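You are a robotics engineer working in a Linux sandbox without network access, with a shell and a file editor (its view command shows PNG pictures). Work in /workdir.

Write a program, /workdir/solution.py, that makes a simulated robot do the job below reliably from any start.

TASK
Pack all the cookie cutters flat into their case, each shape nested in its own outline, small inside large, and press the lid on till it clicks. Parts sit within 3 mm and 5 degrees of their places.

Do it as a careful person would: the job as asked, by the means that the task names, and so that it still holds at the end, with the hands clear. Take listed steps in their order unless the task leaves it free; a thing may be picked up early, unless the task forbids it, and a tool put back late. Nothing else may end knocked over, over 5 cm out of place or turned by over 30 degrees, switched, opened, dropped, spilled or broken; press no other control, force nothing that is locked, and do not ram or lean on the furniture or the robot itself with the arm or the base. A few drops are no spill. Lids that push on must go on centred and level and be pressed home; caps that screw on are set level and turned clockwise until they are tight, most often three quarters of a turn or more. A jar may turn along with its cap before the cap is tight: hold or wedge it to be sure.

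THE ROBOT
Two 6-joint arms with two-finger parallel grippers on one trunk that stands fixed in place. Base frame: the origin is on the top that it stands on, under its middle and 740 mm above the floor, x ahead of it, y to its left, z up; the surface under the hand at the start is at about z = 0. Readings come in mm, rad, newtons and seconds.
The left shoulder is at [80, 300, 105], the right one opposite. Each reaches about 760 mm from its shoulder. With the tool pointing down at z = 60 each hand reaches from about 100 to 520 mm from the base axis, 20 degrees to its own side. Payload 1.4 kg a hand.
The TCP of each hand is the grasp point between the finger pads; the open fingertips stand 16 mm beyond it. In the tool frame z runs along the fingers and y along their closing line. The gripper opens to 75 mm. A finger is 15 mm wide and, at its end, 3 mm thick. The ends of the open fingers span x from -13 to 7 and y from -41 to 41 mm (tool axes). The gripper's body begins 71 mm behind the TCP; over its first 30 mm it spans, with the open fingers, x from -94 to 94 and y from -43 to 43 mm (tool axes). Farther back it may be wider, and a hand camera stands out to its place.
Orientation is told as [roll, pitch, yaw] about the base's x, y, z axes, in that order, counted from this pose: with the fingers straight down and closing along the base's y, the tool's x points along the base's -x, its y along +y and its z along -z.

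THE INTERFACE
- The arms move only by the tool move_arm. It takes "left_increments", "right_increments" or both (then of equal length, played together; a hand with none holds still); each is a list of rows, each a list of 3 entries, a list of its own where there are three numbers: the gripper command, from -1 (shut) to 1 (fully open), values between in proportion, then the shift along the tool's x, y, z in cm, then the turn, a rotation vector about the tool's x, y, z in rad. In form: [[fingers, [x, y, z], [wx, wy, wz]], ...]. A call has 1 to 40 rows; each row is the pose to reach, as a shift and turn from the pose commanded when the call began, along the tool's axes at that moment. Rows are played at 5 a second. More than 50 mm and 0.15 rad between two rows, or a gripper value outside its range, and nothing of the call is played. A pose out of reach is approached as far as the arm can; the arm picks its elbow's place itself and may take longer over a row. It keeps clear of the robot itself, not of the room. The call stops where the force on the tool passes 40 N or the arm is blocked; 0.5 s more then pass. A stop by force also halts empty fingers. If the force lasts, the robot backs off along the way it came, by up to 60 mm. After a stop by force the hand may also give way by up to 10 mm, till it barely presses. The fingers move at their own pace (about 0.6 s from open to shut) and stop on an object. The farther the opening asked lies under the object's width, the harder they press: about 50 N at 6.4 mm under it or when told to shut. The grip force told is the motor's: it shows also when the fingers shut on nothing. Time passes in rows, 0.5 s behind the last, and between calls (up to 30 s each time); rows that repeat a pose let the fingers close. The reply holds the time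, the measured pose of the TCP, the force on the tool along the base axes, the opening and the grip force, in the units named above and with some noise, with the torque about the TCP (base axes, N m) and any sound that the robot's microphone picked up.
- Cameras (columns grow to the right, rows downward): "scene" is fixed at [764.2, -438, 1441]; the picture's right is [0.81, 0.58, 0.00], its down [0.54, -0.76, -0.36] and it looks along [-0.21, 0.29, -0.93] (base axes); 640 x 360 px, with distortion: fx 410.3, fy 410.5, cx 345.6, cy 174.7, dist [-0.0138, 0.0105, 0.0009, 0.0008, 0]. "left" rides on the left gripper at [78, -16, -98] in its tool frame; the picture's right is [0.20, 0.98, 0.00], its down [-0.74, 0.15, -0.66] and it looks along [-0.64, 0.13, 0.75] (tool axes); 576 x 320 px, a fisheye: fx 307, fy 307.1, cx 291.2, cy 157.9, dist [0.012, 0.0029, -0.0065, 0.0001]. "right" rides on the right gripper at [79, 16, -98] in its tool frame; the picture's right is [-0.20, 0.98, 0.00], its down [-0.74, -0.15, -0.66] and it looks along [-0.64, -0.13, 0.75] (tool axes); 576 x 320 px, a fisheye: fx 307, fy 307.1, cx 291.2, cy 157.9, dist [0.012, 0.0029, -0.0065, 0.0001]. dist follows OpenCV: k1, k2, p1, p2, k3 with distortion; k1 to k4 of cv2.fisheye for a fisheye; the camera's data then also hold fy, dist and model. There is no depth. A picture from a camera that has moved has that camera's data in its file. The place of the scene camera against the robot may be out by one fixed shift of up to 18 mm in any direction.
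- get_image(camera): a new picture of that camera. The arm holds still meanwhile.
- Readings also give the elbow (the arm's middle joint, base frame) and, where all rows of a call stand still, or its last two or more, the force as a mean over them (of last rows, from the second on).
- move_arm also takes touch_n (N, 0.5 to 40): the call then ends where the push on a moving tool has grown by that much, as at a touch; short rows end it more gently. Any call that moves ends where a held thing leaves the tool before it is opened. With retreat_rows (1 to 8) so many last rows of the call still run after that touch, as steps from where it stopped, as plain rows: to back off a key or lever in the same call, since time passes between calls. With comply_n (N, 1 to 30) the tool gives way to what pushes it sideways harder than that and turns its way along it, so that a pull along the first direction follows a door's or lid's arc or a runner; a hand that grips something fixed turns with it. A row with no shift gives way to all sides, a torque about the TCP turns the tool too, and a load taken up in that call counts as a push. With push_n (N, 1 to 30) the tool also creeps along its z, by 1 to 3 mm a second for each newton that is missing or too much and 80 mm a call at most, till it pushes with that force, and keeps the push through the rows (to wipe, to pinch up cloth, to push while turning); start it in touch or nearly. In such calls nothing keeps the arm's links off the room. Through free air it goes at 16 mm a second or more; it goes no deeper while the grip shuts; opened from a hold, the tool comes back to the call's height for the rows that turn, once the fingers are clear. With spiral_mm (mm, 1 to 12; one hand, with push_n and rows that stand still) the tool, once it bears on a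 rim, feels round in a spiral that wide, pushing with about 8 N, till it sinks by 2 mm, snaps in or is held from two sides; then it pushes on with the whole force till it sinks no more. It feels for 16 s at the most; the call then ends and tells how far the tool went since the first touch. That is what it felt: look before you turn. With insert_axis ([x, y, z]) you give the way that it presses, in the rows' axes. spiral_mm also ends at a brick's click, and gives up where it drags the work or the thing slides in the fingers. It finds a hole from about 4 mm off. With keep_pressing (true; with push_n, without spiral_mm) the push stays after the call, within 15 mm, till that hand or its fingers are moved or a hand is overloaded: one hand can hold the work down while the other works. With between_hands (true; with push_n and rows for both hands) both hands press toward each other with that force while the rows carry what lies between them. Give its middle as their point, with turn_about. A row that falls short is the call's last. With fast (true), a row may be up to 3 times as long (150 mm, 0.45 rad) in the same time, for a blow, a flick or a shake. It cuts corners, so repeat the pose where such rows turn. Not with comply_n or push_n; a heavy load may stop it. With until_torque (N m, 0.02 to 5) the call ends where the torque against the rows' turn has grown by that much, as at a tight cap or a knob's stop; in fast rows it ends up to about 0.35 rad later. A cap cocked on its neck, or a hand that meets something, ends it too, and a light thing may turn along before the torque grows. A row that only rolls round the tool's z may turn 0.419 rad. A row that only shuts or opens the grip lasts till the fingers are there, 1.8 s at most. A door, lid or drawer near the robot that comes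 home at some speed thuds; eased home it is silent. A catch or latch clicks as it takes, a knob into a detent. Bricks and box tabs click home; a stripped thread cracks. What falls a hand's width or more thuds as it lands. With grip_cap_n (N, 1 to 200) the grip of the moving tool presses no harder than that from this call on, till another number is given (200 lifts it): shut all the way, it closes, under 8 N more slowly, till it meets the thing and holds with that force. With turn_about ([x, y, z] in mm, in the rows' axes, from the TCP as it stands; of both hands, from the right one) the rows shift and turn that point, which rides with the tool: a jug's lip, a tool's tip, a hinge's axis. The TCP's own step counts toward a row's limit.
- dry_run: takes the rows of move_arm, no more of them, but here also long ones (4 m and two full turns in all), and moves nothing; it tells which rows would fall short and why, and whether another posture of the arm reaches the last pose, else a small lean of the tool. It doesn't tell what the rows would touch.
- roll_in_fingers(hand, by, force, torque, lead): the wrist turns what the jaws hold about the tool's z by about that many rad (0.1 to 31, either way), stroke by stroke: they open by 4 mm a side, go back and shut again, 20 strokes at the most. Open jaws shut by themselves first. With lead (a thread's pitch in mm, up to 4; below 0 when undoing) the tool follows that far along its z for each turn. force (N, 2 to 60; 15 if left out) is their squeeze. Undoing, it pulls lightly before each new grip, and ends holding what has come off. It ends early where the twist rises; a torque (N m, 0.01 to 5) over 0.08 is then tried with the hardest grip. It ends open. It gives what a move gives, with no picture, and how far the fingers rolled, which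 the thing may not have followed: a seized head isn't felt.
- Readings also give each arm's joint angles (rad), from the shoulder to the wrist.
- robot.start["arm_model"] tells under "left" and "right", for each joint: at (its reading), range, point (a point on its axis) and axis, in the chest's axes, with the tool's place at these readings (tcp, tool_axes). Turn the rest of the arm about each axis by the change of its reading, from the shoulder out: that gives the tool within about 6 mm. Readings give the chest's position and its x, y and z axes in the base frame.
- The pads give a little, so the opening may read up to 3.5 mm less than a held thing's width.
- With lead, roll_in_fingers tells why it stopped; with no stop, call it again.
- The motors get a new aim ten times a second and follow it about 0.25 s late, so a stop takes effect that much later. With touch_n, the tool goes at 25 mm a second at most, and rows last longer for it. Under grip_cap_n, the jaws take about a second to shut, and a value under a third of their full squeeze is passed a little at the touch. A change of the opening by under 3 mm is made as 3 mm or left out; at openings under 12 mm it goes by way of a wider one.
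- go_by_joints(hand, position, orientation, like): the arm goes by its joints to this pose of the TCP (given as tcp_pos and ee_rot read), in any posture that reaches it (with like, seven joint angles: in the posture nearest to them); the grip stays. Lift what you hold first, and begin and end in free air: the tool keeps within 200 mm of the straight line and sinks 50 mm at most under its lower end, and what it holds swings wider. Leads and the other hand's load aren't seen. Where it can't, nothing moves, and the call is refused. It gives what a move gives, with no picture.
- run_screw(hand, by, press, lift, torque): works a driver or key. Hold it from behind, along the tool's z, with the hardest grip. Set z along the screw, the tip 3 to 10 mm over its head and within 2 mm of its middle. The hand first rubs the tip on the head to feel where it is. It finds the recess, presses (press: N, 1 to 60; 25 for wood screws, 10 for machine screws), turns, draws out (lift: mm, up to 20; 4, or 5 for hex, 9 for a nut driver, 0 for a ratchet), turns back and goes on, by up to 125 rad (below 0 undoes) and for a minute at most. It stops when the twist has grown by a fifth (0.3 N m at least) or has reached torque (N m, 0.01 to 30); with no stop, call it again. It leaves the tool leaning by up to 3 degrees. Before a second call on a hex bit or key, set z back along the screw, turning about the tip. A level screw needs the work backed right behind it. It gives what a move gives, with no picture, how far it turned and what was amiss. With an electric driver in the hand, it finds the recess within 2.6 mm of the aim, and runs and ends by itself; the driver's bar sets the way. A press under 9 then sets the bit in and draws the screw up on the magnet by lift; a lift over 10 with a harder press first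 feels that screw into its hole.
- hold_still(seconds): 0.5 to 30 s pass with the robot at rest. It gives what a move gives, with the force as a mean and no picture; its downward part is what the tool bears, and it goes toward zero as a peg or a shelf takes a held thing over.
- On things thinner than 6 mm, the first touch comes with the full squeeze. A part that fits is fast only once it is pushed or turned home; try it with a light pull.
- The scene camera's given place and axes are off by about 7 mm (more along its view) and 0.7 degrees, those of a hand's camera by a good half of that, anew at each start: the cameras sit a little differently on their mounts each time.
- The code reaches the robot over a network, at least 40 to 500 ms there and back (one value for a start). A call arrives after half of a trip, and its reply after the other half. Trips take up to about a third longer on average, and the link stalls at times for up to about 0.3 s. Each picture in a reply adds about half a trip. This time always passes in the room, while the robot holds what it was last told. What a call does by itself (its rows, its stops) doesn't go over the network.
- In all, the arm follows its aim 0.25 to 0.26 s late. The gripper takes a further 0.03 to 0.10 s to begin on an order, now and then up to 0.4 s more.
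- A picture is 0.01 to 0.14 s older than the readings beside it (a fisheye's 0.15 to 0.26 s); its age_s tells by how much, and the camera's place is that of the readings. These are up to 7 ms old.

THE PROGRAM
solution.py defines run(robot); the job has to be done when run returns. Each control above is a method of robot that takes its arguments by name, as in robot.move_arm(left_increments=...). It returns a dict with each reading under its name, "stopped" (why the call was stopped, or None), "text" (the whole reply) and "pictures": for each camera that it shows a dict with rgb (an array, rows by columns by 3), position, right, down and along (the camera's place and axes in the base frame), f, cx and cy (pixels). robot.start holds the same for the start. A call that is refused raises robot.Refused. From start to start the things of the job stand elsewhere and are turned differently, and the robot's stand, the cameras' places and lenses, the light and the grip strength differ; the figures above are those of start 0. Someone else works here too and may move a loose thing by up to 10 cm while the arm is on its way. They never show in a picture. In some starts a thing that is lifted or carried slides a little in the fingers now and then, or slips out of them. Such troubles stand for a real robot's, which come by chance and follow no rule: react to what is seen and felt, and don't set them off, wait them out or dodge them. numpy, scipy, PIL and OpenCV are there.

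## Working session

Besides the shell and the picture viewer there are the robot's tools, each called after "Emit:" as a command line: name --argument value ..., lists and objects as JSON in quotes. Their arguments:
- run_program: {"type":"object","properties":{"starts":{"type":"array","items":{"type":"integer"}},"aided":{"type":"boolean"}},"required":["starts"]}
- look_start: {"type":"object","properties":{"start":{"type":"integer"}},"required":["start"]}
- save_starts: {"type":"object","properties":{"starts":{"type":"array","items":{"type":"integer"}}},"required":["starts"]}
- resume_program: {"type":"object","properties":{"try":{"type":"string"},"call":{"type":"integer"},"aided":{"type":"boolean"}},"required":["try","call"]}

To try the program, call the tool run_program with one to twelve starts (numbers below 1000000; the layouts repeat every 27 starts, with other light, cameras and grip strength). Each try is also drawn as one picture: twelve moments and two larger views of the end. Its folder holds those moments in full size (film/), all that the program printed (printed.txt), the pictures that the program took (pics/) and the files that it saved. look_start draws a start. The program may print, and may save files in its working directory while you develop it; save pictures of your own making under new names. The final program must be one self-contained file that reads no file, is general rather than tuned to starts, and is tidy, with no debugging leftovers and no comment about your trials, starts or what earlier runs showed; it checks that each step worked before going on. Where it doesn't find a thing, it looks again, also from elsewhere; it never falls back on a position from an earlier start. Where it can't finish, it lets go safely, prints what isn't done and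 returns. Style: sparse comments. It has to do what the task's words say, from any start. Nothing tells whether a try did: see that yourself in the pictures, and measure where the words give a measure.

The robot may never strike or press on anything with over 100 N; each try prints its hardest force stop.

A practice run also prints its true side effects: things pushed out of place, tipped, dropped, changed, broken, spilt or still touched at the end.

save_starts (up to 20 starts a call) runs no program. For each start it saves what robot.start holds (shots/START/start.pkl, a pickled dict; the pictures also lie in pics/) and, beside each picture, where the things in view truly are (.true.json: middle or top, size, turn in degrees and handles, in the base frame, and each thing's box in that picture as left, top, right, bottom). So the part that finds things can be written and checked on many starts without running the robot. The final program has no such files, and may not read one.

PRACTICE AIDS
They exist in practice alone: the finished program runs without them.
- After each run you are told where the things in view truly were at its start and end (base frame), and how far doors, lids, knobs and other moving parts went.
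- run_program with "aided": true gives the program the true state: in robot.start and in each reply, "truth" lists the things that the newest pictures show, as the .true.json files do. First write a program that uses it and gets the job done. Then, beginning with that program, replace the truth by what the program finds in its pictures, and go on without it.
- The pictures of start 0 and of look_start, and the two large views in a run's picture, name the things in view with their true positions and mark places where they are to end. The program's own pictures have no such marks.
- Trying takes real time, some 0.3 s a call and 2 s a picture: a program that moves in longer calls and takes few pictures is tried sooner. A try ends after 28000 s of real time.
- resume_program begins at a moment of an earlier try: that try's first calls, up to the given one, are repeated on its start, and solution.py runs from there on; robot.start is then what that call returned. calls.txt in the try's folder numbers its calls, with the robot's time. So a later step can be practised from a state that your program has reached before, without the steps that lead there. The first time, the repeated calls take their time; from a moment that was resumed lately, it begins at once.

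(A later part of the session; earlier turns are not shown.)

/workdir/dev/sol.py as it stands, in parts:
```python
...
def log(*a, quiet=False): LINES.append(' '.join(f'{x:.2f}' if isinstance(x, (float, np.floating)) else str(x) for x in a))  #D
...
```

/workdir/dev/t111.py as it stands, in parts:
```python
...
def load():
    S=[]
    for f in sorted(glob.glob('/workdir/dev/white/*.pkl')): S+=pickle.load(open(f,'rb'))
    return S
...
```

```bash
cd /workdir; python3 - <<'EOF'
import pickle,numpy as np
for s in (26,289,221):
    st,L=pickle.load(open(f'runs/067_start{s}/log.pkl','rb'))
    n=0
    for k,e in enumerate(L):
        r=e.get('r',{})
        if e['call']=='move_arm' and (r.get('stopped') or 'short' in r.get('text','') or 'out of reach' in r.get('text','')):
            t=r['text']; print(s,k,r['stopped'],'|',' '.join(l for l in t.splitlines() if 'short' in l or 'reach' in l)[:400], r['right_joint angles']); n+=1
            for j in range(k-2,k+2):
                if j<len(L) and L[j]['call']=='move_arm':
                    R=L[j]['kw']['right_increments']; print('   ',j,len(R),np.round(R[0][0],2),np.round(R[0][1],2),np.round(R[0][2],3),np.round(R[-1][1],2),L[j]['r']['right_joint angles'],L[j]['r']['right_finger_gap'])
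                elif j<len(L): print('   ',j,L[j]['call'])
            if n>1: break
EOF
```

```text
26 96 None | right hand out of reach, approached as far as the arm can: row 1 (row 1: the arm can't take that pose from this posture; short by 0.0 mm and 0.052 rad) [0.087, 1.185, 0.0, 0.89, -0.291, 1.499, 0.972]
    94 get_image
    95 10 -1.0 [ 0.88 -1.06  0.55] [0.02  0.013 0.007] [ 2.43 -3.42  3.33] [0.087, 1.187, 0.0, 0.892, -0.295, 1.501, 0.972] 18.7
    96 1 0.23 [0. 0. 0.] [0. 0. 0.] [0. 0. 0.] [0.087, 1.185, 0.0, 0.89, -0.291, 1.499, 0.972] 45.6
    97 24 0.23 [-0.06  0.09 -0.12] [-0.002 -0.001 -0.   ] [-1.33  1.99 -3.82] [0.084, 1.049, 0.0, 1.239, -0.531, 1.492, 0.972] 45.6
289 80 None | right hand out of reach, approached as far as the arm can: row 1 (row 1: the arm can't take that pose from this posture; short by 0.0 mm and 0.052 rad) [0.265, 0.915, 0.0, 1.323, -0.372, 1.527, 0.649]
    78 get_image
    79 8 -1.0 [ 1.   -0.49  0.96] [0.016 0.02  0.007] [ 1.76 -0.98  5.38] [0.267, 0.916, 0.0, 1.325, -0.374, 1.529, 0.641] 27.3
    80 1 0.23 [0. 0. 0.] [0. 0. 0.] [0. 0. 0.] [0.265, 0.915, 0.0, 1.323, -0.372, 1.527, 0.649] 46.2
    81 11 0.23 [-0.17  0.1  -0.36] [-0.002 -0.002 -0.   ] [-1.39  0.82 -3.64] [0.262, 0.826, 0.0, 1.545, -0.51, 1.524, 0.648] 46.2
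289 159 None | right hand out of reach, approached as far as the arm can: row 1 (row 1: the arm can't take that pose from this posture; short by 0.0 mm and 0.052 rad) [0.248, 0.894, 0.0, 1.496, -0.613, 1.52, 0.941]
    157 get_image
    158 7 -1.0 [ 0.93 -0.88  0.92] [0.024 0.016 0.009] [ 2.02 -2.21  5.26] [0.248, 0.895, 0.0, 1.496, -0.616, 1.52, 0.941] 20.4
    159 1 0.23 [0. 0. 0.] [0. 0. 0.] [0. 0. 0.] [0.248, 0.894, 0.0, 1.496, -0.613, 1.52, 0.941] 46.5
    160 10 0.23 [-0.18  0.19 -0.4 ] [-0.004 -0.002 -0.   ] [-1.39  1.45 -3.6 ] [0.241, 0.827, 0.0, 1.691, -0.77, 1.511, 0.941] 46.5
221 50 stopped in row 4 (right hand): the held thing left the tool; the commanded pose is now the measured one |  [0.211, 0.965, 0.0, 1.293, -0.368, 1.435, 0.801]
    48 get_image
    49 9 -1.0 [-0.53  0.55 -0.16] [-0.008 -0.007 -0.   ] [-3.67  3.81 -1.33] [0.215, 1.047, 0.0, 1.141, -0.29, 1.429, 0.812] 22.3
    50 9 -1.0 [ 0.41 -0.42 -0.35] [ 0.003  0.003 -0.005] [ 1.72 -1.69 -4.28] [0.211, 0.965, 0.0, 1.293, -0.368, 1.435, 0.801] 0.0
    51 get_image
```

```bash
cd /workdir; ls; wc -l src/*.py
```

```text
__pycache__
dev
pics
runs
sets
shots
solution.py
src
src_bak_016
src_bak_024
src_bak_027
src_bak_028
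src_bak_038
src_bak_041
src_bak_042
src_bak_044
src_bak_047
src_bak_052
src_bak_060
start0
   124 src/10_head.py
     3 src/15_log.py
   139 src/20_parts.py
   225 src/30_view.py
    67 src/40_kin.py
   331 src/50_arm.py
   106 src/60_table.py
   542 src/62_plan.py
   543 src/70_hand.py
   308 src/75_pack.py
   186 src/80_lid.py
    12 src/90_run.py
  2586 total
```

```bash
cd /workdir; cat src/62_plan.py; cat dev/m14.py
```

```text
# ---------------------------------------------------------------- what stands where

POLE = np.array([[15 - .28 * z, 0, z, 42 if z < 50 else 31] for z in range(0, 900, 20)])
PAD = pose((-2, 0, 12))
GRIP_HEIGHT = 14.


def hand_pose(x, y, z, yaw, tilt, roll=0.):
    """The tool with the middle of its pads at x, y, z, its fingers leaning toward the yaw."""
    return flat(x, y, yaw, z) @ pose(turn=(0, -tilt, 0)) @ flat(0, 0, roll) @ DOWN @ inv(PAD)


@functools.lru_cache(None)
def spans(shape, level):
    """Where the pads can go on a cutter's outside, closing along y, and the width there."""
    P = dense(outline_of(shape, level), 40)
    middle, first, count = {'star': (0, 0, 10), 'heart': (-2.64, PI / 4, 4),
                            'round': (0, 0, 24), 'square': (0, 0, 4)}[shape]
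    found = []
    for yaw in first + np.arange(count) * 2 * PI / count:
        T = flat(0, middle, yaw)
        x, y = ((P - T[:2, 3]) @ T[:2, :2]).T
        y = y[np.abs(x) < 7.5]
        found.append((T @ flat(0, (y.max() + y.min()) / 2), y.max() - y.min()))
    return found


@functools.lru_cache(None)
def bites(shape, level):
    """Where the pads can go on one wall, closing along x from its outside in, and its thickness under them."""
    P, found = outline_of(shape, level), []
    edges, inward = np.roll(P, -1, 0) - P, grown(P, -1) - P
    long = norm(edges) > 22
    for at, way in zip(np.r_[P, (P + edges / 2)[long]], np.r_[inward, edges[long, ::-1] * [-1, 1]]):
        T = flat(*at, np.arctan2(way[1], way[0]))
        x, y = ((np.r_[dense(P, 40), dense(grown(P, -WALL), 40)] - at) @ T[:2, :2]).T
        x = x[(np.abs(y) < 6.6) & (x < 15)]
        if np.ptp(x) < 6.5:
            found.append((T @ flat(x.min(), 0), np.ptp(x)))
    return found


@functools.lru_cache(None)
def hand_points(side, width):
    """Points on the hand in the tool's frame, each with the room that it wants."""
    rows = []
    for z in (16, 11, 6, 0, -7, -15, -26, -38, -50, -64):
        back, front, thick = (np.interp(-z, -FINGER[:, 0], FINGER[:, k]) for k in (1, 2, 3))
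        rows += [(x, way * (width / 2 + y), z, 2.5 + max(-z, 0) / 16)
                 for x in np.linspace(back, front, 3 + (z < -20) * 2) for y in (0, thick + .8) for way in (-1, 1)]
    rows += [(x, y, z, 6) for x in np.linspace(-94, 15, 7) for y in np.linspace(-43, 43, 5) for z in (-71, -101)
             if abs(y) > 40 or x in (-94, 15)]
    aside = 17.5 if side == 'right' else -17.5
    return np.array(rows + [(86, aside, -107, 23), (55, aside / 2, -115, 18), (-44, 0, -130, 45), (-44, 0, -166, 45)])


class Grip:
    """A way to take a thing: its pose in the tool's frame before and after the fingers shut.

    The tool comes down at an offset, back, from the first of these. For a far cutter,
    foot is the place on its wall that the lower fingertip then creeps up to.
    """

    def __init__(self, cost, before, width, opening, after=None, back=np.eye(4), foot=None):
        self.cost, self.width, self.opening, self.back, self.foot = cost, width, min(opening, 75.), back, foot
        self.open, self.shut = before, before if after is None else after


def best_first(grips):
    return sorted((grip for grip in grips if grip.cost < np.inf), key=lambda grip: grip.cost)[:30]


class Cutter:
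    """A cutter; its shape is known once a hand's camera has seen it."""

    def __init__(self, level, place, shape=None):
        self.level, self.place, self.shape, self.faulty = level, place, shape, False

    @property
    def body(self):
        return cutter_body(self.shape, self.level)

    @property
    def outline(self):
        return outline_of(self.shape, self.level)

    @property
    def radius(self):
        return norm(self.outline).max() if self.shape else 39 - 4.5 * self.level

    @property
    def on_side(self):
        return tilt_of(self.place) > 1

    def swap_ends(self):
        self.place = self.place @ pose(HEIGHT * UP, (0, PI, 0))

    def __str__(self):
        return f'{SIZES[self.level]} {self.shape or COLOURS[self.level]} cutter'


class Lid:
    shape, radius = 'lid', LID_HALF * 2 ** .5
    outline = dense(square(LID_HALF), 8)

    def __init__(self, place):
        self.place, self.body = place, lid_body()

    def __str__(self):
        return 'lid'


class Table:
    """The things on the table. Packed cutters are told in the case's frame, from the innermost on."""

    def __init__(self, arms):
        self.case = self.lid = self.top = self.overhang = None
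        self.loose, self.nests = [], {shape: [] for shape in POCKETS}
        self.shifts, self.trust, self.empty_spots = [], {'case': .35, 'lid': .35}, []
        self.in_reach = np.min([norm(GRID - arm.chain.base[:2]) for arm in arms], 0) < np.where(GRID[..., 0] > -90, 850, 0)
        self.bare, self.open_air = np.zeros((2, *GRID.shape[:2]), bool)
        for arm in arms:
            self.open_air[cell(apply(arm.tool(), hand_points(arm.side, 75)[:, :3])[:, :2])] = True
            self.open_air[cell(arm.chain.base[:2] + square(45))] = True

    def shift(self):
        """How far the scene camera stands off its told place, as the working arm sees it."""
        return np.median(self.shifts, axis=0) if self.shifts else np.zeros(2)

    def shift_by(self, step):
        self.shifts = [self.shift() + step]
        self.lid = None if self.lid is None else flat(*step) @ self.lid
        for cutter in self.loose + self.empty_spots:
            cutter.place, cutter.shape = flat(*step) @ cutter.place, None

    def refine_shift(self, miss):
        before = self.shift()
        self.shifts.append(before + miss)
        self.lid = None if self.lid is None else flat(*self.shift() - before) @ self.lid

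    def covers(self, xy, margin=0.):
        covered = np.zeros(xy.shape[:-1], bool)
        for place, half in ((self.lid, LID_HALF), (self.case, CASE_HALF)):
            if place is not None:
                covered |= in_square(xy, place, half + margin)
        return covered

    def update(self, view, balls):
        """Takes in a scene picture; what the robot's balls hide in it stays as it was."""
        top = self.top = TopView(view, flat(*self.shift()) @ view.told, balls)
        outside = cv2.distanceTransform(np.uint8(~convex(top.top | self.open_air)), cv2.DIST_L2, 3) * CELL
        self.overhang = outside * np.where(top.shown, 1, .6)
        for name, (place, share) in (('lid', top.lid), ('case', top.case)):
            known = getattr(self, name)
            if share > self.trust[name]:
                self.trust[name] = min(share, .68)
                if known is None:
                    setattr(self, name, place)
                elif norm((place - known)[:2, 3]) > 35:
                    log('scene moves', name, share, place[:2, 3], known[:2, 3])  #D
                    setattr(self, name, flat(*place[:2, 3], yaw_of(known) + wrap(yaw_of(place) - yaw_of(known), PI / 2)))
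        if self.shifts:
            self.bare = np.where(top.hidden, self.bare, top.bare)
            self.list_cutters(top.cutters(self.covers(GRID, 12) | ~self.in_reach))

    def list_cutters(self, spots):
        empty, kept = morph(self.top.bare, cv2.MORPH_ERODE, 30) & ~self.top.hidden, []
        for cutter in self.loose:
            at = cutter.place[:2, 3]
            same = [spot for spot in spots if spot[0] == cutter.level and norm(spot[1] - at) < 36]
            if same and not cutter.shape:
                cutter.place = flat(*same[0][1])
            spots = [spot for spot in spots if all(spot is not other for other in same)]
            if same or not empty[cell(at)]:
                kept.append(cutter)
        kept += [Cutter(level, flat(*xy)) for level, xy in spots
                 if not any(c.level == level and norm(c.place[:2, 3] - xy) < 25 for c in self.empty_spots)]
        self.loose = [cutter for cutter in kept if self.missing(cutter.level)]

    def add(self, thing, place):
        thing.place = place
        if thing.shape == 'lid':
            self.lid = place
        else:
            self.loose.append(thing)

    def remove(self, thing):
        if thing.shape == 'lid':
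            self.lid = None
        else:
            self.loose = [cutter for cutter in self.loose if cutter is not thing]

    def missing(self, level):
        """The shapes of that size that are still to be packed."""
        return [shape for shape, nest in self.nests.items()
                if (level < 3 or shape == 'round') and all(cutter.level != level for cutter in nest)]

    def due(self, cutter):
        """Whether all the smaller ones of its shape are well packed."""
        return not (any(cutter.shape in self.missing(level) for level in range(cutter.level + 1, 4))
                    or any(inner.faulty for inner in self.nests[cutter.shape]))

    def unpack(self, shape):
        """Counts the outermost cutter of a nest as loose again."""
        cutter = self.nests[shape].pop()
        cutter.faulty = False
        self.add(cutter, self.case @ cutter.place)
        return cutter

    def seat(self, shape, turns=0):
        return flat(*POCKETS[shape], turns * 2 * PI / SYMMETRY[shape], CASE_FLOOR)

    def under(self, cutter, place):
        """The cutter and what it surrounds at that place."""
        inside = [c for c in self.loose if c.level > cutter.level and norm((c.place - place)[:2, 3]) < 8]
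        in_pocket = norm((place - self.case @ self.seat(cutter.shape))[:2, 3]) < 8
        return [cutter] + inside + [cutter.shape] * int(in_pocket)

    def room(self, X, skip=()):
        """How far points stay from the table and from the things on it."""
        z = X[:, 2]
        discs = [(*c.place[:2, 3], c.radius, c.place[2, 3] + HEIGHT) for c in self.loose if c not in skip]
        discs += [(*(self.case @ nest[-1].place)[:2, 3], nest[-1].radius, CASE_FLOOR + HEIGHT)
                  for shape, nest in self.nests.items() if nest and shape not in skip]
        room = z + 1000 * ('table' in skip)
        if 'case' not in skip:
            out = np.abs(apply(inv(self.case), X)[:, :2]).max(1) - CASE_HALF
            room = np.min([room, np.maximum(np.abs(out + 1.5) - 1.5, z - CASE_RIM), np.maximum(out, z - CASE_RIDGE + 2)], 0)
        if self.lid is not None and 'lid' not in skip:
            out = np.abs(apply(inv(self.lid), X)[:, :2]).max(1) - LID_HALF
            room = np.minimum(room, np.maximum(out, z - self.lid[2, 3] - LID_TOP))
            if 'knob' not in skip:
                discs.append((*self.lid[:2, 3], KNOB_RADIUS, self.lid[2, 3] + KNOB_TOP))
        if discs:
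            x, y, radius, top = np.array(discs).T
            room = np.minimum(room, np.maximum(np.hypot(X[:, :1] - x, X[:, 1:2] - y) - radius, X[:, 2:] - top).min(1))
        return room


class Planner:
    """Rates poses of the working arm and finds ways between them."""

    TRAVEL_HEIGHT = 52.

    def __init__(self, arm, idle, table):
        self.arm, self.idle, self.table = arm, idle, table
        self.shunned = []
        self.carry()

    def carry(self, grasp=np.eye(4), outline=np.zeros((0, 2))):
        self.load = np.c_[apply(grasp, np.c_[outline, outline[:, 0] * 0]), outline[:, 0] * 0 + 5]

    def polar(self, xy):
        d = xy - self.arm.chain.base[:2]
        return np.arctan2(d[1], d[0]), norm(d)

    def points(self, T, width):
        P = np.vstack([hand_points(self.arm.side, round(width)), self.load])
        return apply(T, P[:, :3]), P[:, 3]

    def foot_room(self, X):
        """How far points stay from the working arm's foot."""
        off = X - self.arm.chain.base * [1, 1, 0]
        column = np.maximum(norm(off[:, :2]) - 45, X[:, 2] - 150)
        return np.minimum(column, np.maximum((np.abs(off[:, :2]) - [36, 100]).max(1), X[:, 2] - 20))

    def tall_room(self, X):
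        """How far points stay from the pole and the other arm."""
        tall = np.vstack([POLE, self.idle.balls(self.idle.q)])
        tall = tall[norm(tall[:, :3] - X[0]) < 480]
        return (norm(X[:, None] - tall[:, :3]) - tall[:, 3]).min(1, initial=200)

    def clear_of_robot(self, q, X, want):
        """How far the arm, with these points of its hand, stays from the rest of the robot."""
        P = np.vstack([np.c_[X, want][want > 4], self.arm.balls(q).reshape(7, 7, 4)[:, 2:4].reshape(-1, 4)])
        return min((self.tall_room(P[:, :3]) - P[:, 3]).min(), (self.foot_room(X) - want).min())

    def clearance(self, q):
        return self.clear_of_robot(q, *self.points(self.arm.tool(q), 75))

    def rate(self, T, width, skip=(), least=.04):
        """The cost of a pose of the tool: infinite where it is out of reach or the hand would touch something."""
        margin = self.arm.margin(T)
        if margin < least:
            return np.inf
        q, (X, want) = self.arm.angles(T), self.points(T, width)
        hand = slice(len(X) - len(self.load))
        room, clear = (self.table.room(X[hand], skip) - want[hand]).min(), self.clear_of_robot(q, X, want)
        if min(room, clear) < 0:
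            return np.inf
        stretch = ramp(FOREARM_BEND - q[2], -.7, -.2)
        failures = sum(norm(T[:3, 3] - S[:3, 3]) < 25 and gap(T, S)[1] < .35 for S in self.shunned)
        return (2 * ramp(-margin, -.25, 0) ** 2 + 3 * stretch ** 2 + 2 / (1 + room) + 4 * ramp(-clear, -32, 0) ** 2
                + self.overhang(X) / 20 + 2 * failures)

    def rate_fine(self, T, width, skip):
        """The cost of a pose for fine work, which a stretched elbow spoils."""
        return self.rate(T, width, skip) + np.interp(self.arm.angles(T)[2], (.6, .9, 1.4), (9, 3, 0))

    def rate_in_view(self, T, width, skip):
        """The cost of a pose at which the camera has to see what stands between the fingers."""
        cost, sight_line = self.rate(T, width, skip), apply(T, np.linspace(self.arm.seat[:3, 3], PAD[:3, 3], 24)[:17])
        return cost + 6 * (cost < np.inf and self.table.room(sight_line, skip).min() < 2)

    def overhang(self, X):
        """How far points stand out beyond the table's edge, where there may be a wall."""
        return self.table.overhang[cell(X[:, :2])].max()

    def lifted(self, q, rise):
        """Straight up. A stretched elbow stays as it is, and the hand leans a little instead."""
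        chain, goal = self.arm.chain, raised(self.arm.tool(q), rise)
        if q[2] > FOREARM_BEND + .9:
            up = self.arm.angles(goal)
            if chain.margin(up) > .03:
                return up
        up = q.copy()
        for _ in range(2):
            miss = (inv(self.arm.tool(up)) @ goal)[:3, 3]
            up[[1, 3]] += np.linalg.lstsq(chain.jacobian(up)[:3, [1, 3]], miss, rcond=None)[0]
            up[3] = min(up[3], chain.high[3] - .02)
        return up

    def lowest(self, q):
        X, want = self.points(self.arm.tool(q), self.arm.width)
        return (X[:, 2] - np.maximum(want - 6, 0)).min()

    def climb(self, q):
        rise = self.TRAVEL_HEIGHT - self.lowest(q)
        return [q] + [self.lifted(q, h) for h in np.linspace(0, rise, int(rise / 12) + 2)[1:]] if rise > 2 else [q]
< truncated lines 330-355 >
                path.append(q)
                overhang = max(overhang, self.overhang(X))
                if self.arm.chain.margin(q) < 0 or self.clear_of_robot(q, X, want) < least:
                    break
            else:
                if overhang < allowed:
                    yield up[1:] + path + down[1:]
                else:
                    spare.append((overhang, up[1:] + path + down[1:]))
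        yield from (path for _, path in sorted(spare, key=lambda way: way[0]))

    def detours(self, a, b):
        """Stops for ways that keep nearer to the arm's foot or farther from it. A lid goes edge first, and tilted."""
        base, rolls, tilts = self.arm.chain.base[:2], (0, 1.5, -1.5), (0,)
        if len(self.load) == len(Lid.outline):
            x, y = (self.load[1] - self.load[0])[:2]
            rolls, tilts = wrap(np.arctan2(y, x), PI / 2) + np.array([0, 1, -1]) * PI / 2, (0, .3, .55)
        for tilt, z, radius, roll in itertools.product(tilts, (85, 130, 180, 250), (240, 160, 145, 130, 330), rolls):
            stops = [self.arm.angles(hand_pose(*base + radius * unit_at(q[0]), z, q[0], tilt, roll)) for q in (a, b)]
            if self.arm.chain.margin(stops[0]) > 0 and self.lowest(stops[0]) > self.TRAVEL_HEIGHT - 8:
                yield stops

    def viewpoints(self, target, rolls=(0, .8, -.8, 1.6, -1.6), heights=(70, 105, 150, 200)):
        """Poses from which the camera has a point in open view, the better ones first."""
        swing, found = self.polar(target[:2])[0], []
        for roll, tilt, z, gaze in itertools.product(rolls, (0, .25, .5, .75, .95, -.3), heights, (.47, .62)):
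            T = hand_pose(0, 0, z, swing, tilt, roll)
            eye, ray = apply(T, self.arm.seat[:3, 3]), T[:3, :3] @ [-np.sin(gaze), 0, np.cos(gaze)]
            distance = (target[2] - eye[2]) / ray[2]
            T[:2, 3] += (target - eye - distance * ray)[:2]
            if 0 < distance < 350:
                found.append(((distance / 150) ** 2 + 2 * max(np.arccos(-ray[2]) - .5, 0) + .4 * abs(roll) + .7 * abs(tilt), T))
        found = [(cost + self.rate(T, 75), T) for cost, T in found]
        return [T for cost, T in sorted(found, key=lambda f: f[0]) if cost < np.inf]

    def picks(self, cutter, place):
        """Grips across a cutter, the best first. Those that do not suit its pocket cost over 50."""
        tilts = np.array([-.6, -.45, -.3, -.15, 0, .15, .3, .42, .54, .64, .72, .79])
        if tilt_of(place) > 1:
            tilts = -np.array([.8, 1, 1.2, 1.4, 1.6])

        def costs(rate, at):
            skip = self.table.under(cutter, at)
            return np.array([[rate(at @ T @ hand_pose(0, 0, GRIP_HEIGHT, 0, tilt), min(width + 14, 75), skip)
                              for tilt in tilts] for T, width in spans(cutter.shape, cutter.level)])

        pick = costs(self.rate_in_view, place) + 2 * np.abs(tilts)
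        put = costs(self.rate_fine, self.table.case @ self.table.seat(cutter.shape))
        put += np.where(np.abs(tilts - .04) < .52, 3 * np.abs(tilts + .1) + (tilts > .5), np.inf)
        kinds = len(put) // SYMMETRY[cutter.shape]
        cost = pick + np.minimum([put[k % kinds::kinds].min(0) for k in range(len(put))], 50)
        found = []
        for k, j in np.argwhere(np.isfinite(cost)):
            T, width = spans(cutter.shape, cutter.level)[k]
            found.append(Grip(cost[k, j], inv(T @ hand_pose(0, 0, GRIP_HEIGHT, 0, tilts[j])), width, width + 16))
        return best_first(found)

    def pinches(self, cutter):
        """Grips on one wall: from above, or for a far cutter with one finger over the other, which tips it up."""
        place, found = raised(cutter.place, max(-cutter.place[2, 3], 0)), []
        swing, lean, skip = self.polar(place[:2, 3])[0], tilt_of(place), self.table.under(cutter, place)
        for (wall, thick), side in itertools.product(bites(cutter.shape, cutter.level), (-1, 1)):
            for more_upright, tilt in itertools.product(np.arange(0, min(lean, .9) + .15, .3), (0, .3, .5, .7, -.3)):
                turn, opening = more_upright * unit(np.cross(UP, (place @ wall)[2, :3])), 14 + 14 * more_upright
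                T, shut = (wall @ pose((thick / 2, 0, GRIP_HEIGHT + 2), w) @ hand_pose(0, 0, 0, side * PI / 2, tilt)
                           for w in (turn, turn * [1, 0, 0]))
                cost = self.rate(place @ T, opening, skip) + thick / 2 - (place @ T)[2, 3] / 10 + 2 * (more_upright + abs(tilt))
                found.append(Grip(cost, inv(T), thick, opening, inv(shut)))
            if abs(wrap(yaw_of(place @ wall) - swing)) > .9 or lean > .3:
                continue
            for tilt, roll in itertools.product(np.arange(.78, 1.26, .04), (0, .25)):
                sin, cos, height = np.sin(tilt), np.cos(tilt), 2.5 + 6 * roll
                depth = (HEIGHT - height) * cos - thick * sin
                opening = (HEIGHT - height) * sin + (thick + 8) * cos + 2.5
                T = pose(turn=(0, -tilt, 0)) @ DOWN @ flat(0, 0, side * (PI / 2 - roll))
                tips = apply(T, [(-1, way * opening / 2, 16) for way in (-1, 1)])
                foot, T = wall @ pose(height * UP), pose(-tips[tips[:, 2].argmin()]) @ T
                q = self.arm.angles(place @ foot @ T)
                cost = self.rate(raised(place @ foot @ T, 5), opening, skip) + 80 / np.clip(depth, 1, 10)
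                cost += 2 * tilt + 6 * roll + abs(q[5] - self.arm.q[5]) / 2 + 200 * max(.62 - q[2], 0)
                shut = wall @ pose((thick / 2, 0, HEIGHT + 16 - depth)) @ DOWN @ flat(0, 0, side * PI / 2)
                back = inv(T) @ pose((-8, 0, 6), (0, .04, 0)) @ T
                found.append(Grip(cost, inv(foot @ T), thick, opening, inv(shut), back, foot))
        return best_first(found)

    def straddles(self, cutter):
        """Grips on both rims of a cutter that lies on its side."""
        top, found = np.arctan2(cutter.place[2, 1], cutter.place[2, 0]), []
        radius = norm(dense(cutter.outline, 8)).min() - 7
        for turn, side, lean, room in itertools.product(np.arange(-4, 5) * .25, (-1, 1), (0, .3, -.3), (30, 18)):
            T, shut = (flat(0, 0, top + turn, HEIGHT / 2) @ pose((radius, 0, 0), (0, angle - PI / 2, 0))
                       @ flat(0, 0, side * PI / 2) @ inv(PAD) for angle in (lean, 0))
            cost = self.rate(cutter.place @ T, HEIGHT + room, [cutter]) + 2 * abs(turn) + 8 * abs(lean) + 40 / room
            found.append(Grip(cost, inv(T), HEIGHT, HEIGHT + room, inv(shut)))
        return best_first(found)

    def shoves(self, cutter):
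        """Pushes toward a freer spot, told like grips: the cutter's old place as the tool has it before and after."""
        at, found = apply(cutter.place, HEIGHT / 2 * UP)[:2], []
        for heading in np.arange(16) * PI / 8:
            way = unit_at(heading)
            lane = np.c_[at + np.outer(np.linspace(0, 60, 5), way), np.zeros(5)]
            room = np.min([self.table.room(lane, [cutter, 'table']), self.foot_room(lane), self.tall_room(lane)], 0) - cutter.radius
            if room[1:].min() < min(room[0], 5) or room[-1] < 15 or self.overhang(lane + 60 * np.r_[way, 0]) > 0:
                continue
            for yaw, tilt, flip in itertools.product(np.arange(8) * PI / 4, (.1, .4, .7), (0, PI)):
                T = hand_pose(*at - (cutter.radius + 12) * way, 12, yaw, tilt, heading - yaw + flip)
                end = flat(*72 * way) @ T
                cost = self.rate(T, 20) + 2 * tilt + 200 / room[-1] + self.polar(lane[-1, :2])[1] / 200
                if cost < np.inf:
                    cost += self.rate(end, 20, [cutter])
                    found.append(Grip(cost, inv(T) @ cutter.place, 0, 20, inv(end) @ cutter.place))
        return best_first(found)

    def lid_seats(self, tool):
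        """The costs of putting the lid on in each of its four turns, with the tool at that pose on the lid."""
        seats = [self.table.case @ flat(0, 0, k * PI / 2, CASE_RIM) @ tool for k in range(4)]
        return np.array([max(self.rate(raised(T, rise), 32) for rise in (-10, 22)) for T in seats])

    def knob_grips(self, place):
        """Grips across the knob, the best first. Those that do not suit the case cost over 50."""
        swing, found = self.polar(place[:2, 3])[0] - yaw_of(place), []
        for roll, tilt in itertools.product(np.arange(-5, 6) * .3, (0, .15, .3, .42, .52, .62, .72, .8)):
            T = hand_pose(0, 0, KNOB_FOOT + 3, swing + roll, tilt) @ pose((0, 0, 8 - 4 * tilt))
            cost = self.rate(place @ T, 60, ['knob'], .07) + 4 * tilt + .3 * abs(roll)
            if cost < np.inf:
                cost += min(self.lid_seats(T).min() / 2, 50) if tilt < .36 else 50
            found.append(Grip(cost, inv(T), 2 * KNOB_RADIUS, 60))
        return best_first(found)

    def knob_pinches(self, place, steep):
        """Grips on the rim of a far knob, with one finger over it and the other under it. Steep ones hold better."""
        swing, found = self.polar(place[:2, 3])[0] - yaw_of(place), []
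        ways = [(1.06, 3), (1.11, 3), (1.16, 3)] if steep else [(1.22, 3), (1.28, 3), (1.32, 3), (1.32, 7), (1.32, 11)]
        for (tilt, short), side, turn in itertools.product(ways, (-1, 1), (0, .12, .24)):
            T = (flat(0, 0, swing - side * turn) @ pose((-short, 0, KNOB_FOOT + 4), (0, -tilt, 0))
                 @ DOWN @ flat(0, 0, side * PI / 2, -16))
            doubt = pose(np.r_[-5 * (tilt > 1.3) * unit_at(swing), max(-place[2, 3], 0) + 2])
            cost = self.rate(place @ doubt @ T, 26, ['lid'], .025 + .04 * steep) + 20 * tilt + turn + short
            found.append(Grip(cost, inv(T), 15, 26, back=pose(-32 * UP)))
        return best_first(found)

    def slide_room(self, places):
        """The room that the lid keeps as it slides through these places; 0 if it nears a thing or the table's edge."""
        swept = [apply(T, np.c_[Lid.outline, np.zeros(len(Lid.outline))]) for T in places]
        first, room = (self.table.room(X, ['lid', 'table']).min() for X in (swept[0], np.vstack(swept)))
        clear = room > min(first - 2, 14) and self.overhang(np.vstack(swept)) < self.overhang(swept[0]) + 5
        return max(room, 5) * clear

    def lane(self, place, grip):
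        """Shifts that slide the pinched lid nearer, if possible straight in at first; or None."""
        base, (swing, reach), found = self.arm.chain.base[:2], self.polar(place[:2, 3]), []
        for turn, radius, (a, b) in itertools.product(np.arange(-15, 16) * .06, np.arange(reach - 30, 450, -25), ((1, 2), (2, 1))):
            places = [flat(*base + (reach + s ** a * (radius - reach)) * unit_at(swing + s ** b * turn), yaw_of(place) + s ** b * turn)
                      for s in np.linspace(0, 1, 15)]
            room = self.slide_room(places)
            if room:
                found.append((60 / room + abs(turn) + 2 * a + max(radius, 490) / 25 + 3 * (radius > 630), places[1:]))
        for _, places in sorted(found, key=lambda f: f[0]):
            if all(self.rate(raised(T, 3) @ inv(grip.shut), grip.width, ['lid'], 0) < np.inf for T in places):
                return [T @ inv(place) for T in places]
        return None

    def lid_pushes(self, place):
        """Poses of the tool that push a far lid by a side, toward this arm or into the other's reach; the best first."""
        def distance(place):
            return min(self.polar(place[:2, 3])[1], max(norm(place[:2, 3] - self.idle.chain.base[:2]), 735) + 10)

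        def tool(spot, clear):
            swing, reach = self.polar(spot[:2, 3])
            side, tilt = np.sign(np.sin(yaw_of(spot) - swing)), np.interp(reach, (500, 700, 758), (.05, .8, 1.12))
            return (flat(*spot[:2, 3], swing, 5) @ pose((0, -side * (6 + clear), 0), (0, -tilt, 0))
                    @ DOWN @ flat(0, 0, side * PI / 2, -16))

        strokes = []
        for face, lever in itertools.product(np.arange(4) * PI / 2, (-86, -65, -40, 0, 40, 65, 86)):
            spot, places = flat(0, 0, face) @ flat(-LID_HALF, lever), [place]
            for _ in range(9):
                places = places + [places[-1] @ flat(*10 * unit_at(face), -10 * lever / 125 ** 2)]
                strokes.append((distance(places[-1]) + len(places) / 2, places, spot))
        for left, places, spot in sorted(strokes, key=lambda stroke: stroke[0]):
            if left < distance(place) - 7 and self.slide_room(places):
                poses = [tool(place @ spot, 16)] + [tool(T @ spot, -6) for T in places]
                if all(self.rate(raised(T, 3), 0, ['lid'] * (k > 0), .025) < np.inf for k, T in enumerate(poses)):
                    yield poses, places[-1]


LIMIT=330
def lid_truth(job):
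    r=job.robot.get_image(camera='scene')
    return next(((np.array(t['centre']),t['tilt']) for t in r['truth'] if 'lid' in t['name']),(np.zeros(3),-1))
def dev_main(robot):
    global print
    import builtins; say=builtins.print; print=lambda *a:None
    job=Closer(robot); job.persist(job.prepare,3); table=job.table; res=[]
    table.loose=[]; table.list_cutters=lambda spots:None
    arm,plan=job.arm,job.plan
    try:
      for tilt,roll in [(1.25,.8),(1.2,.65),(1.15,.5),(1.05,.3),(1.28,.95)]*2:
        try:
            lid=job.find_lid()
            def grips():
                place=lid.place; swing=plan.polar(place[:2,3])[0]; found=[]
                for side in (-1,1):
                    T=flat(0,0,swing-yaw_of(place),38)@pose(turn=(0,-tilt,0))@DOWN@flat(0,0,side*roll,5-16)
                    found.append(Grip(plan.rate(raised(place@T,4),44,['lid'],.025)+side*.5,inv(T),30,46,back=pose(-32*UP)))
                return best_first(found)
            grip=job.reach(lid,grips,job.see_lid)
            if grip is None: res.append('none'); continue
            miss=arm.miss(grip.open,lid.place)[:3]; t0=lid_truth(job)
            arm.grip(0,grip_cap_n=20); w0=arm.width; T0=arm.tool(); w1=w2=0; T1=T2=T0; t1=t2=lid_truth(job)
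            swing,reach=plan.polar(lid.place[:2,3]); way=np.r_[unit_at(swing),0]
            if w0>8:
                arm.follow([plan.lifted(arm.q,10)],step=8,free=False); w1=arm.width
                arm.follow([arm.angles(pose(-way*45*s+UP*10)@T0) for s in np.linspace(0,1,7)[1:]],step=16,free=False)
                w2=arm.width; T2=arm.tool(); t2=lid_truth(job)
            log('TRIAL',tilt,roll,'R',reach,'miss',(lid.place[:3,:3]@miss)@way,miss[2],'gap',w0,w1,w2,'dz',(T2-T0)[2,3],'shut',(t1[0]-t0[0])@way,t1[0][2],t1[1],'pull',(t2[0]-t0[0])@way,t2[0][2],t2[1])
            res.append(f'{tilt}/{roll}:{w2:.0f}')
            if w2>8:
                back=flat(*way[:2]*(min(735,reach)-reach))@T0
                arm.follow([arm.angles(blend(T2,back,s)) for s in (.25,.5,.75,1)],step=16,free=False); table.lid=levelled(arm.tool()@grip.shut)
            job.back_off(grip); job.climb()
        except Trouble as e:
            log('TROUBLE',e); res.append('T'); job.recover(1)
    finally:
      print=say; print(' '.join(res))
```

```bash
cd /workdir; cat src/80_lid.py
```

```text
class Closer(Packer):
    """Fetches the lid and presses it on."""

    def __init__(self, robot):
        super().__init__(robot)
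        self.clicked = False

    def see_lid(self, lid, view=None, wide=False):
        view, back = view or self.look(), inv(self.arm.camera())
        start, others = back @ lid.place, [(case_body(), back @ self.table.case)] if lid.place[2, 3] < 8 else []
        fit = view.fit(lid.body, start, (15, 15, 4, .03, .03, .1), ROUGH, others)
        for height, lean in ((0, .08), (17, .2), (CASE_RIM, .2)):
            if fit.good(.7, 50) and not (wide and height == 0):
                break
            starts = [view.slide(lid.body, back @ levelled(lid.place, height) @ flat(0, 0, turn), 60)
                      for turn in np.arange(-5, 6) * .14]
            fit = max([view.fit(lid.body, T, (25, 25, 15, lean, lean, .1), ROUGH, others * (height == 0)) for T in starts] + [fit],
                      key=lambda f: f.count)
        log('lid', fit.share, fit.count, twist(inv(start) @ fit.place) * [1, 1, 1, 1e3, 1e3, 1e3])  #D
        if not fit.good(.55, 50):
            self.table.trust['lid'] = .35
            raise Trouble('the lid is not where it was')
        place = self.arm.camera() @ fit.place
        if tilt_of(place) < .08 and (place[2, 3] < 10 or gap(place, self.table.case)[0] > 200):
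            self.arm.learn('thing', fit, wide)
            place = self.arm.camera() @ fit.place
            place = levelled(place, np.clip(place[2, 3], -3, 3))
        self.table.add(lid, place)

    def find_lid(self):
        table = self.table
        for attempt in range(4):
            if table.lid is not None:
                lid = Lid(table.lid)
                try:
                    self.see_lid(lid, self.go_and_look(apply(lid.place, LID_TOP * UP), attempt, heights=(110, 150, 200)), True)
                    return lid
                except Trouble as trouble:
                    print(f'Looking again: {trouble}.')
            self.stand_back(attempt)
        raise Trouble('the lid was not found')

    def drag(self, lid, steep):
        """Pinches the rim of a far lid's knob, takes up its weight and slides it nearer. False if this arm cannot."""
        arm, plan = self.arm, self.plan
        grip = self.reach(lid, lambda: (g for g in plan.knob_pinches(lid.place, steep)[:8] if plan.lane(lid.place, g)), self.see_lid)
        if grip is None:
            return False
        lane = plan.lane(lid.place, grip)
        if lane:
            self.shut(lid, grip, 20. if steep else 10.)
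            start, rises = arm.tool(), np.interp(range(len(lane)), (4, len(lane) - 1), (20 if steep else 15, 4))
            if arm.follow([plan.lifted(arm.q, rises[0])], step=8, free=False) and arm.width > 8:
                arm.follow([arm.angles(raised(T, rise) @ start) for T, rise in zip(lane, rises)], step=16, free=False)
                self.table.lid = levelled(arm.tool() @ grip.shut)
            log('dragged', steep, self.table.lid[:2, 3], arm.width, (arm.tool() - start)[2, 3])  #D
        self.back_off(grip)
        self.climb()
        return True

    def push(self, lid):
        """Pushes a far lid from the side with the shut fingers. False if that gains nothing."""
        arm = self.arm
        for poses, place in itertools.islice(self.plan.lid_pushes(levelled(lid.place)), 6):
            stroke, tip = [arm.angles(T) for T in poses], pose(apply(poses[0], 16 * UP))
            path = self.way_to(self.plan.lifted(stroke[0], 30), stroke)
            if path:
                arm.opening = 0
                self.travel(path)
                self.move([self.plan.lifted(stroke[0], rise) for rise in (20, 10, 0)], step=12, free=False)
                arm.sink(inv(poses[0]) @ tip, tip)
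                log('push from', arm.miss(np.eye(4), poses[0])[:3], apply(arm.tool(), (0, 0, 16)), 'lid', lid.place[:2, 3], yaw_of(lid.place), self.plan.polar(lid.place[:2, 3])[1])  #D
                self.table.lid = place
                self.move(stroke[1:], step=8, free=False)
                log('push to', arm.miss(np.eye(4), poses[-1])[:3], apply(arm.tool(), (0, 0, 16)), 'lid', place[:2, 3], yaw_of(place), self.plan.polar(place[:2, 3])[1])  #D
                self.move([arm.angles(arm.tool() @ pose((-8, 0, 0)))], step=8, free=False)
                self.climb()
                return True
        return False

    def take_lid(self):
        """Picks the lid up, after bringing it nearer if it is far. False if this arm gets no further."""
        for attempt in range(14):
            lid = self.find_lid()
            if self.pick(lid, lambda: self.plan.knob_grips(lid.place), self.see_lid):
                return True
            if not (attempt % 4 == 3 and self.push(lid) or self.drag(lid, steep=True) or attempt < 4 and self.push(lid)
                    or not self.nearer_to_idle(lid) and self.drag(lid, steep=False)):
                return False
        raise Trouble('the lid could not be brought near')

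    def fetch_lid(self):
        """Ends with the lid in a grip that suits the case."""
        for regrips in range(6):
            if self.held is not None:
                suits = tilt_of(self.grasp @ DOWN) < .38 and self.plan.lid_seats(inv(self.grasp)).min() < np.inf
                if self.arm is self.main and self.attempts < 3 and (suits or regrips > 3):
                    return
                self.set_aside(lambda place: any(grip.cost < 50 for grip in self.plan.knob_grips(place)))
            if self.arm is not self.main:
                self.change_arms()
            if not self.take_lid() and self.nearer_to_idle(Lid(self.table.lid)):
                self.change_arms()
                self.take_lid()
            if self.held is None:
                raise Trouble('the lid is out of reach')
        raise Trouble('the lid could not be gripped well')

    def sight_case(self, seat):
        """The held lid hides the case, so this looks at it from either side."""
        arm, plan = self.arm, self.plan
        arm.loosen()
        over, seen = raised(seat, 16) @ inv(self.grasp), 0
        for side in (1, -1):
            shifts = [np.r_[distance * unit_at(side * angle), 0] for distance in (190, 160, 220) for angle in (1.4, 1.1, 1.7, .7)]
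            poses = [pose(levelled(over @ DOWN)[:3, :3] @ (shift * [-1, 1, 1])) @ over for shift in shifts]
            if self.go_to_first([T for T in poses if plan.rate(T, arm.width) < 4]):
                view = self.look()
                self.see_held(view)
                seen += self.see_case(view, wide=True) is not None
        if not seen:
            raise Trouble('the case is not where it was')

    def seat_lid(self, attempt):
        """Hooks a lowered corner of the lid over the case, draws it against the walls and levels the lid."""
        arm, plan, table = self.arm, self.plan, self.table
        turns = [flat(0, 0, k * PI / 2, CASE_RIM) for k in range(4)]
        margins = np.array([arm.margin(table.case @ T @ inv(self.grasp)) for T in turns])
        turn = turns[np.argmin(np.minimum(plan.lid_seats(inv(self.grasp)), 99 - margins))]
        self.sight_case(table.case @ turn)
        seat = table.case @ turn
        ways = [np.r_[unit_at(PI / 4 + corner * PI / 2), 0] for corner in attempt + np.arange(4)]
        way = max(ways, key=lambda way: min(plan.clearance(arm.angles(seat @ pose(12 * way) @ inv(self.grasp))), 15))

        def lid_at(out, height, lean):
            return seat @ pose(out * way + height * UP, lean * np.cross(UP, way))

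        if not self.go_to_first([lid_at(9, 20, .06) @ inv(self.grasp)]):
            raise Trouble('there is no clear way to the case')
        self.see_held(self.look())
        self.move([arm.angles(lid_at(9, 6, .06) @ inv(self.grasp))], step=8)
        arm.heard, tolerance = '', np.array([1.2, 1.2, 1, .012, .012, .006])
        for goal in (lid_at(9, 1.5, .06), lid_at(2, 1.5, .06)):
            arm.trim(self.grasp, goal, tolerance)
            log('seat', arm.miss(self.grasp, goal) * [1, 1, 1, 1e3, 1e3, 1e3])  #D
        for goal in (lid_at(-4, 1, .06), lid_at(-4, -3, .03), lid_at(-2, -8, 0)):
            self.move([arm.angles(goal @ inv(self.grasp))], step=4, free=False)
            log('seat', arm.miss(self.grasp, seat) * [1, 1, 1, 1e3, 1e3, 1e3])  #D
        return seat

    def press_lid(self, seat):
        """Settles the lid with a wiggle, then presses harder and harder till it clicks."""
        arm = self.arm

        def press(q, force, step):
            order = arm.pressed(q, force)
            arm.play(arm.spaced([arm.aim, order], step, False) + [order])
            log('press', force, arm.miss(self.grasp, seat) * [1, 1, 1, 1e3, 1e3, 1e3], arm.reply[arm.side + '_force'], arm.heard)  #D
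            self.clicked = 'snap' in arm.heard or 'click' in arm.heard

        rest = arm.angles(raised(seat, -8) @ inv(self.grasp))
        for turn in (0, .03, -.03, 0):
            press(rest + [0, 0, 0, 0, 0, turn], 5, 6)
        seated, rest = arm.miss(self.grasp, seat)[2] < -6.5, arm.q
        for force in (14, 20, 26, 32, 38, 46, 56):
            if seated and not self.clicked and arm.width > 20:
                press(rest, force, 9)
        arm.play(arm.spaced([arm.aim, arm.q], 14, False))
        if not self.clicked:
            raise Trouble('the lid did not click' if seated else 'the lid did not settle on the case')

    def close(self):
        if not self.clicked:
            self.fetch_lid()
            self.attempts += 1
            self.press_lid(self.seat_lid(len(self.plan.shunned)))
        if self.held is not None:
            self.let_go(50)
        self.climb()
        lid = Lid(raised(self.table.case, CASE_RIM - 11))
        self.see_lid(lid, self.go_and_look(apply(lid.place, LID_TOP * UP), len(self.plan.shunned), heights=(150, 200)))
        log('END', twist(inv(self.table.case) @ lid.place))  #D
        if gap(lid.place, self.table.case)[0] > 45 or tilt_of(lid.place) > .06:
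            raise Trouble('the lid does not lie level on the case')
```

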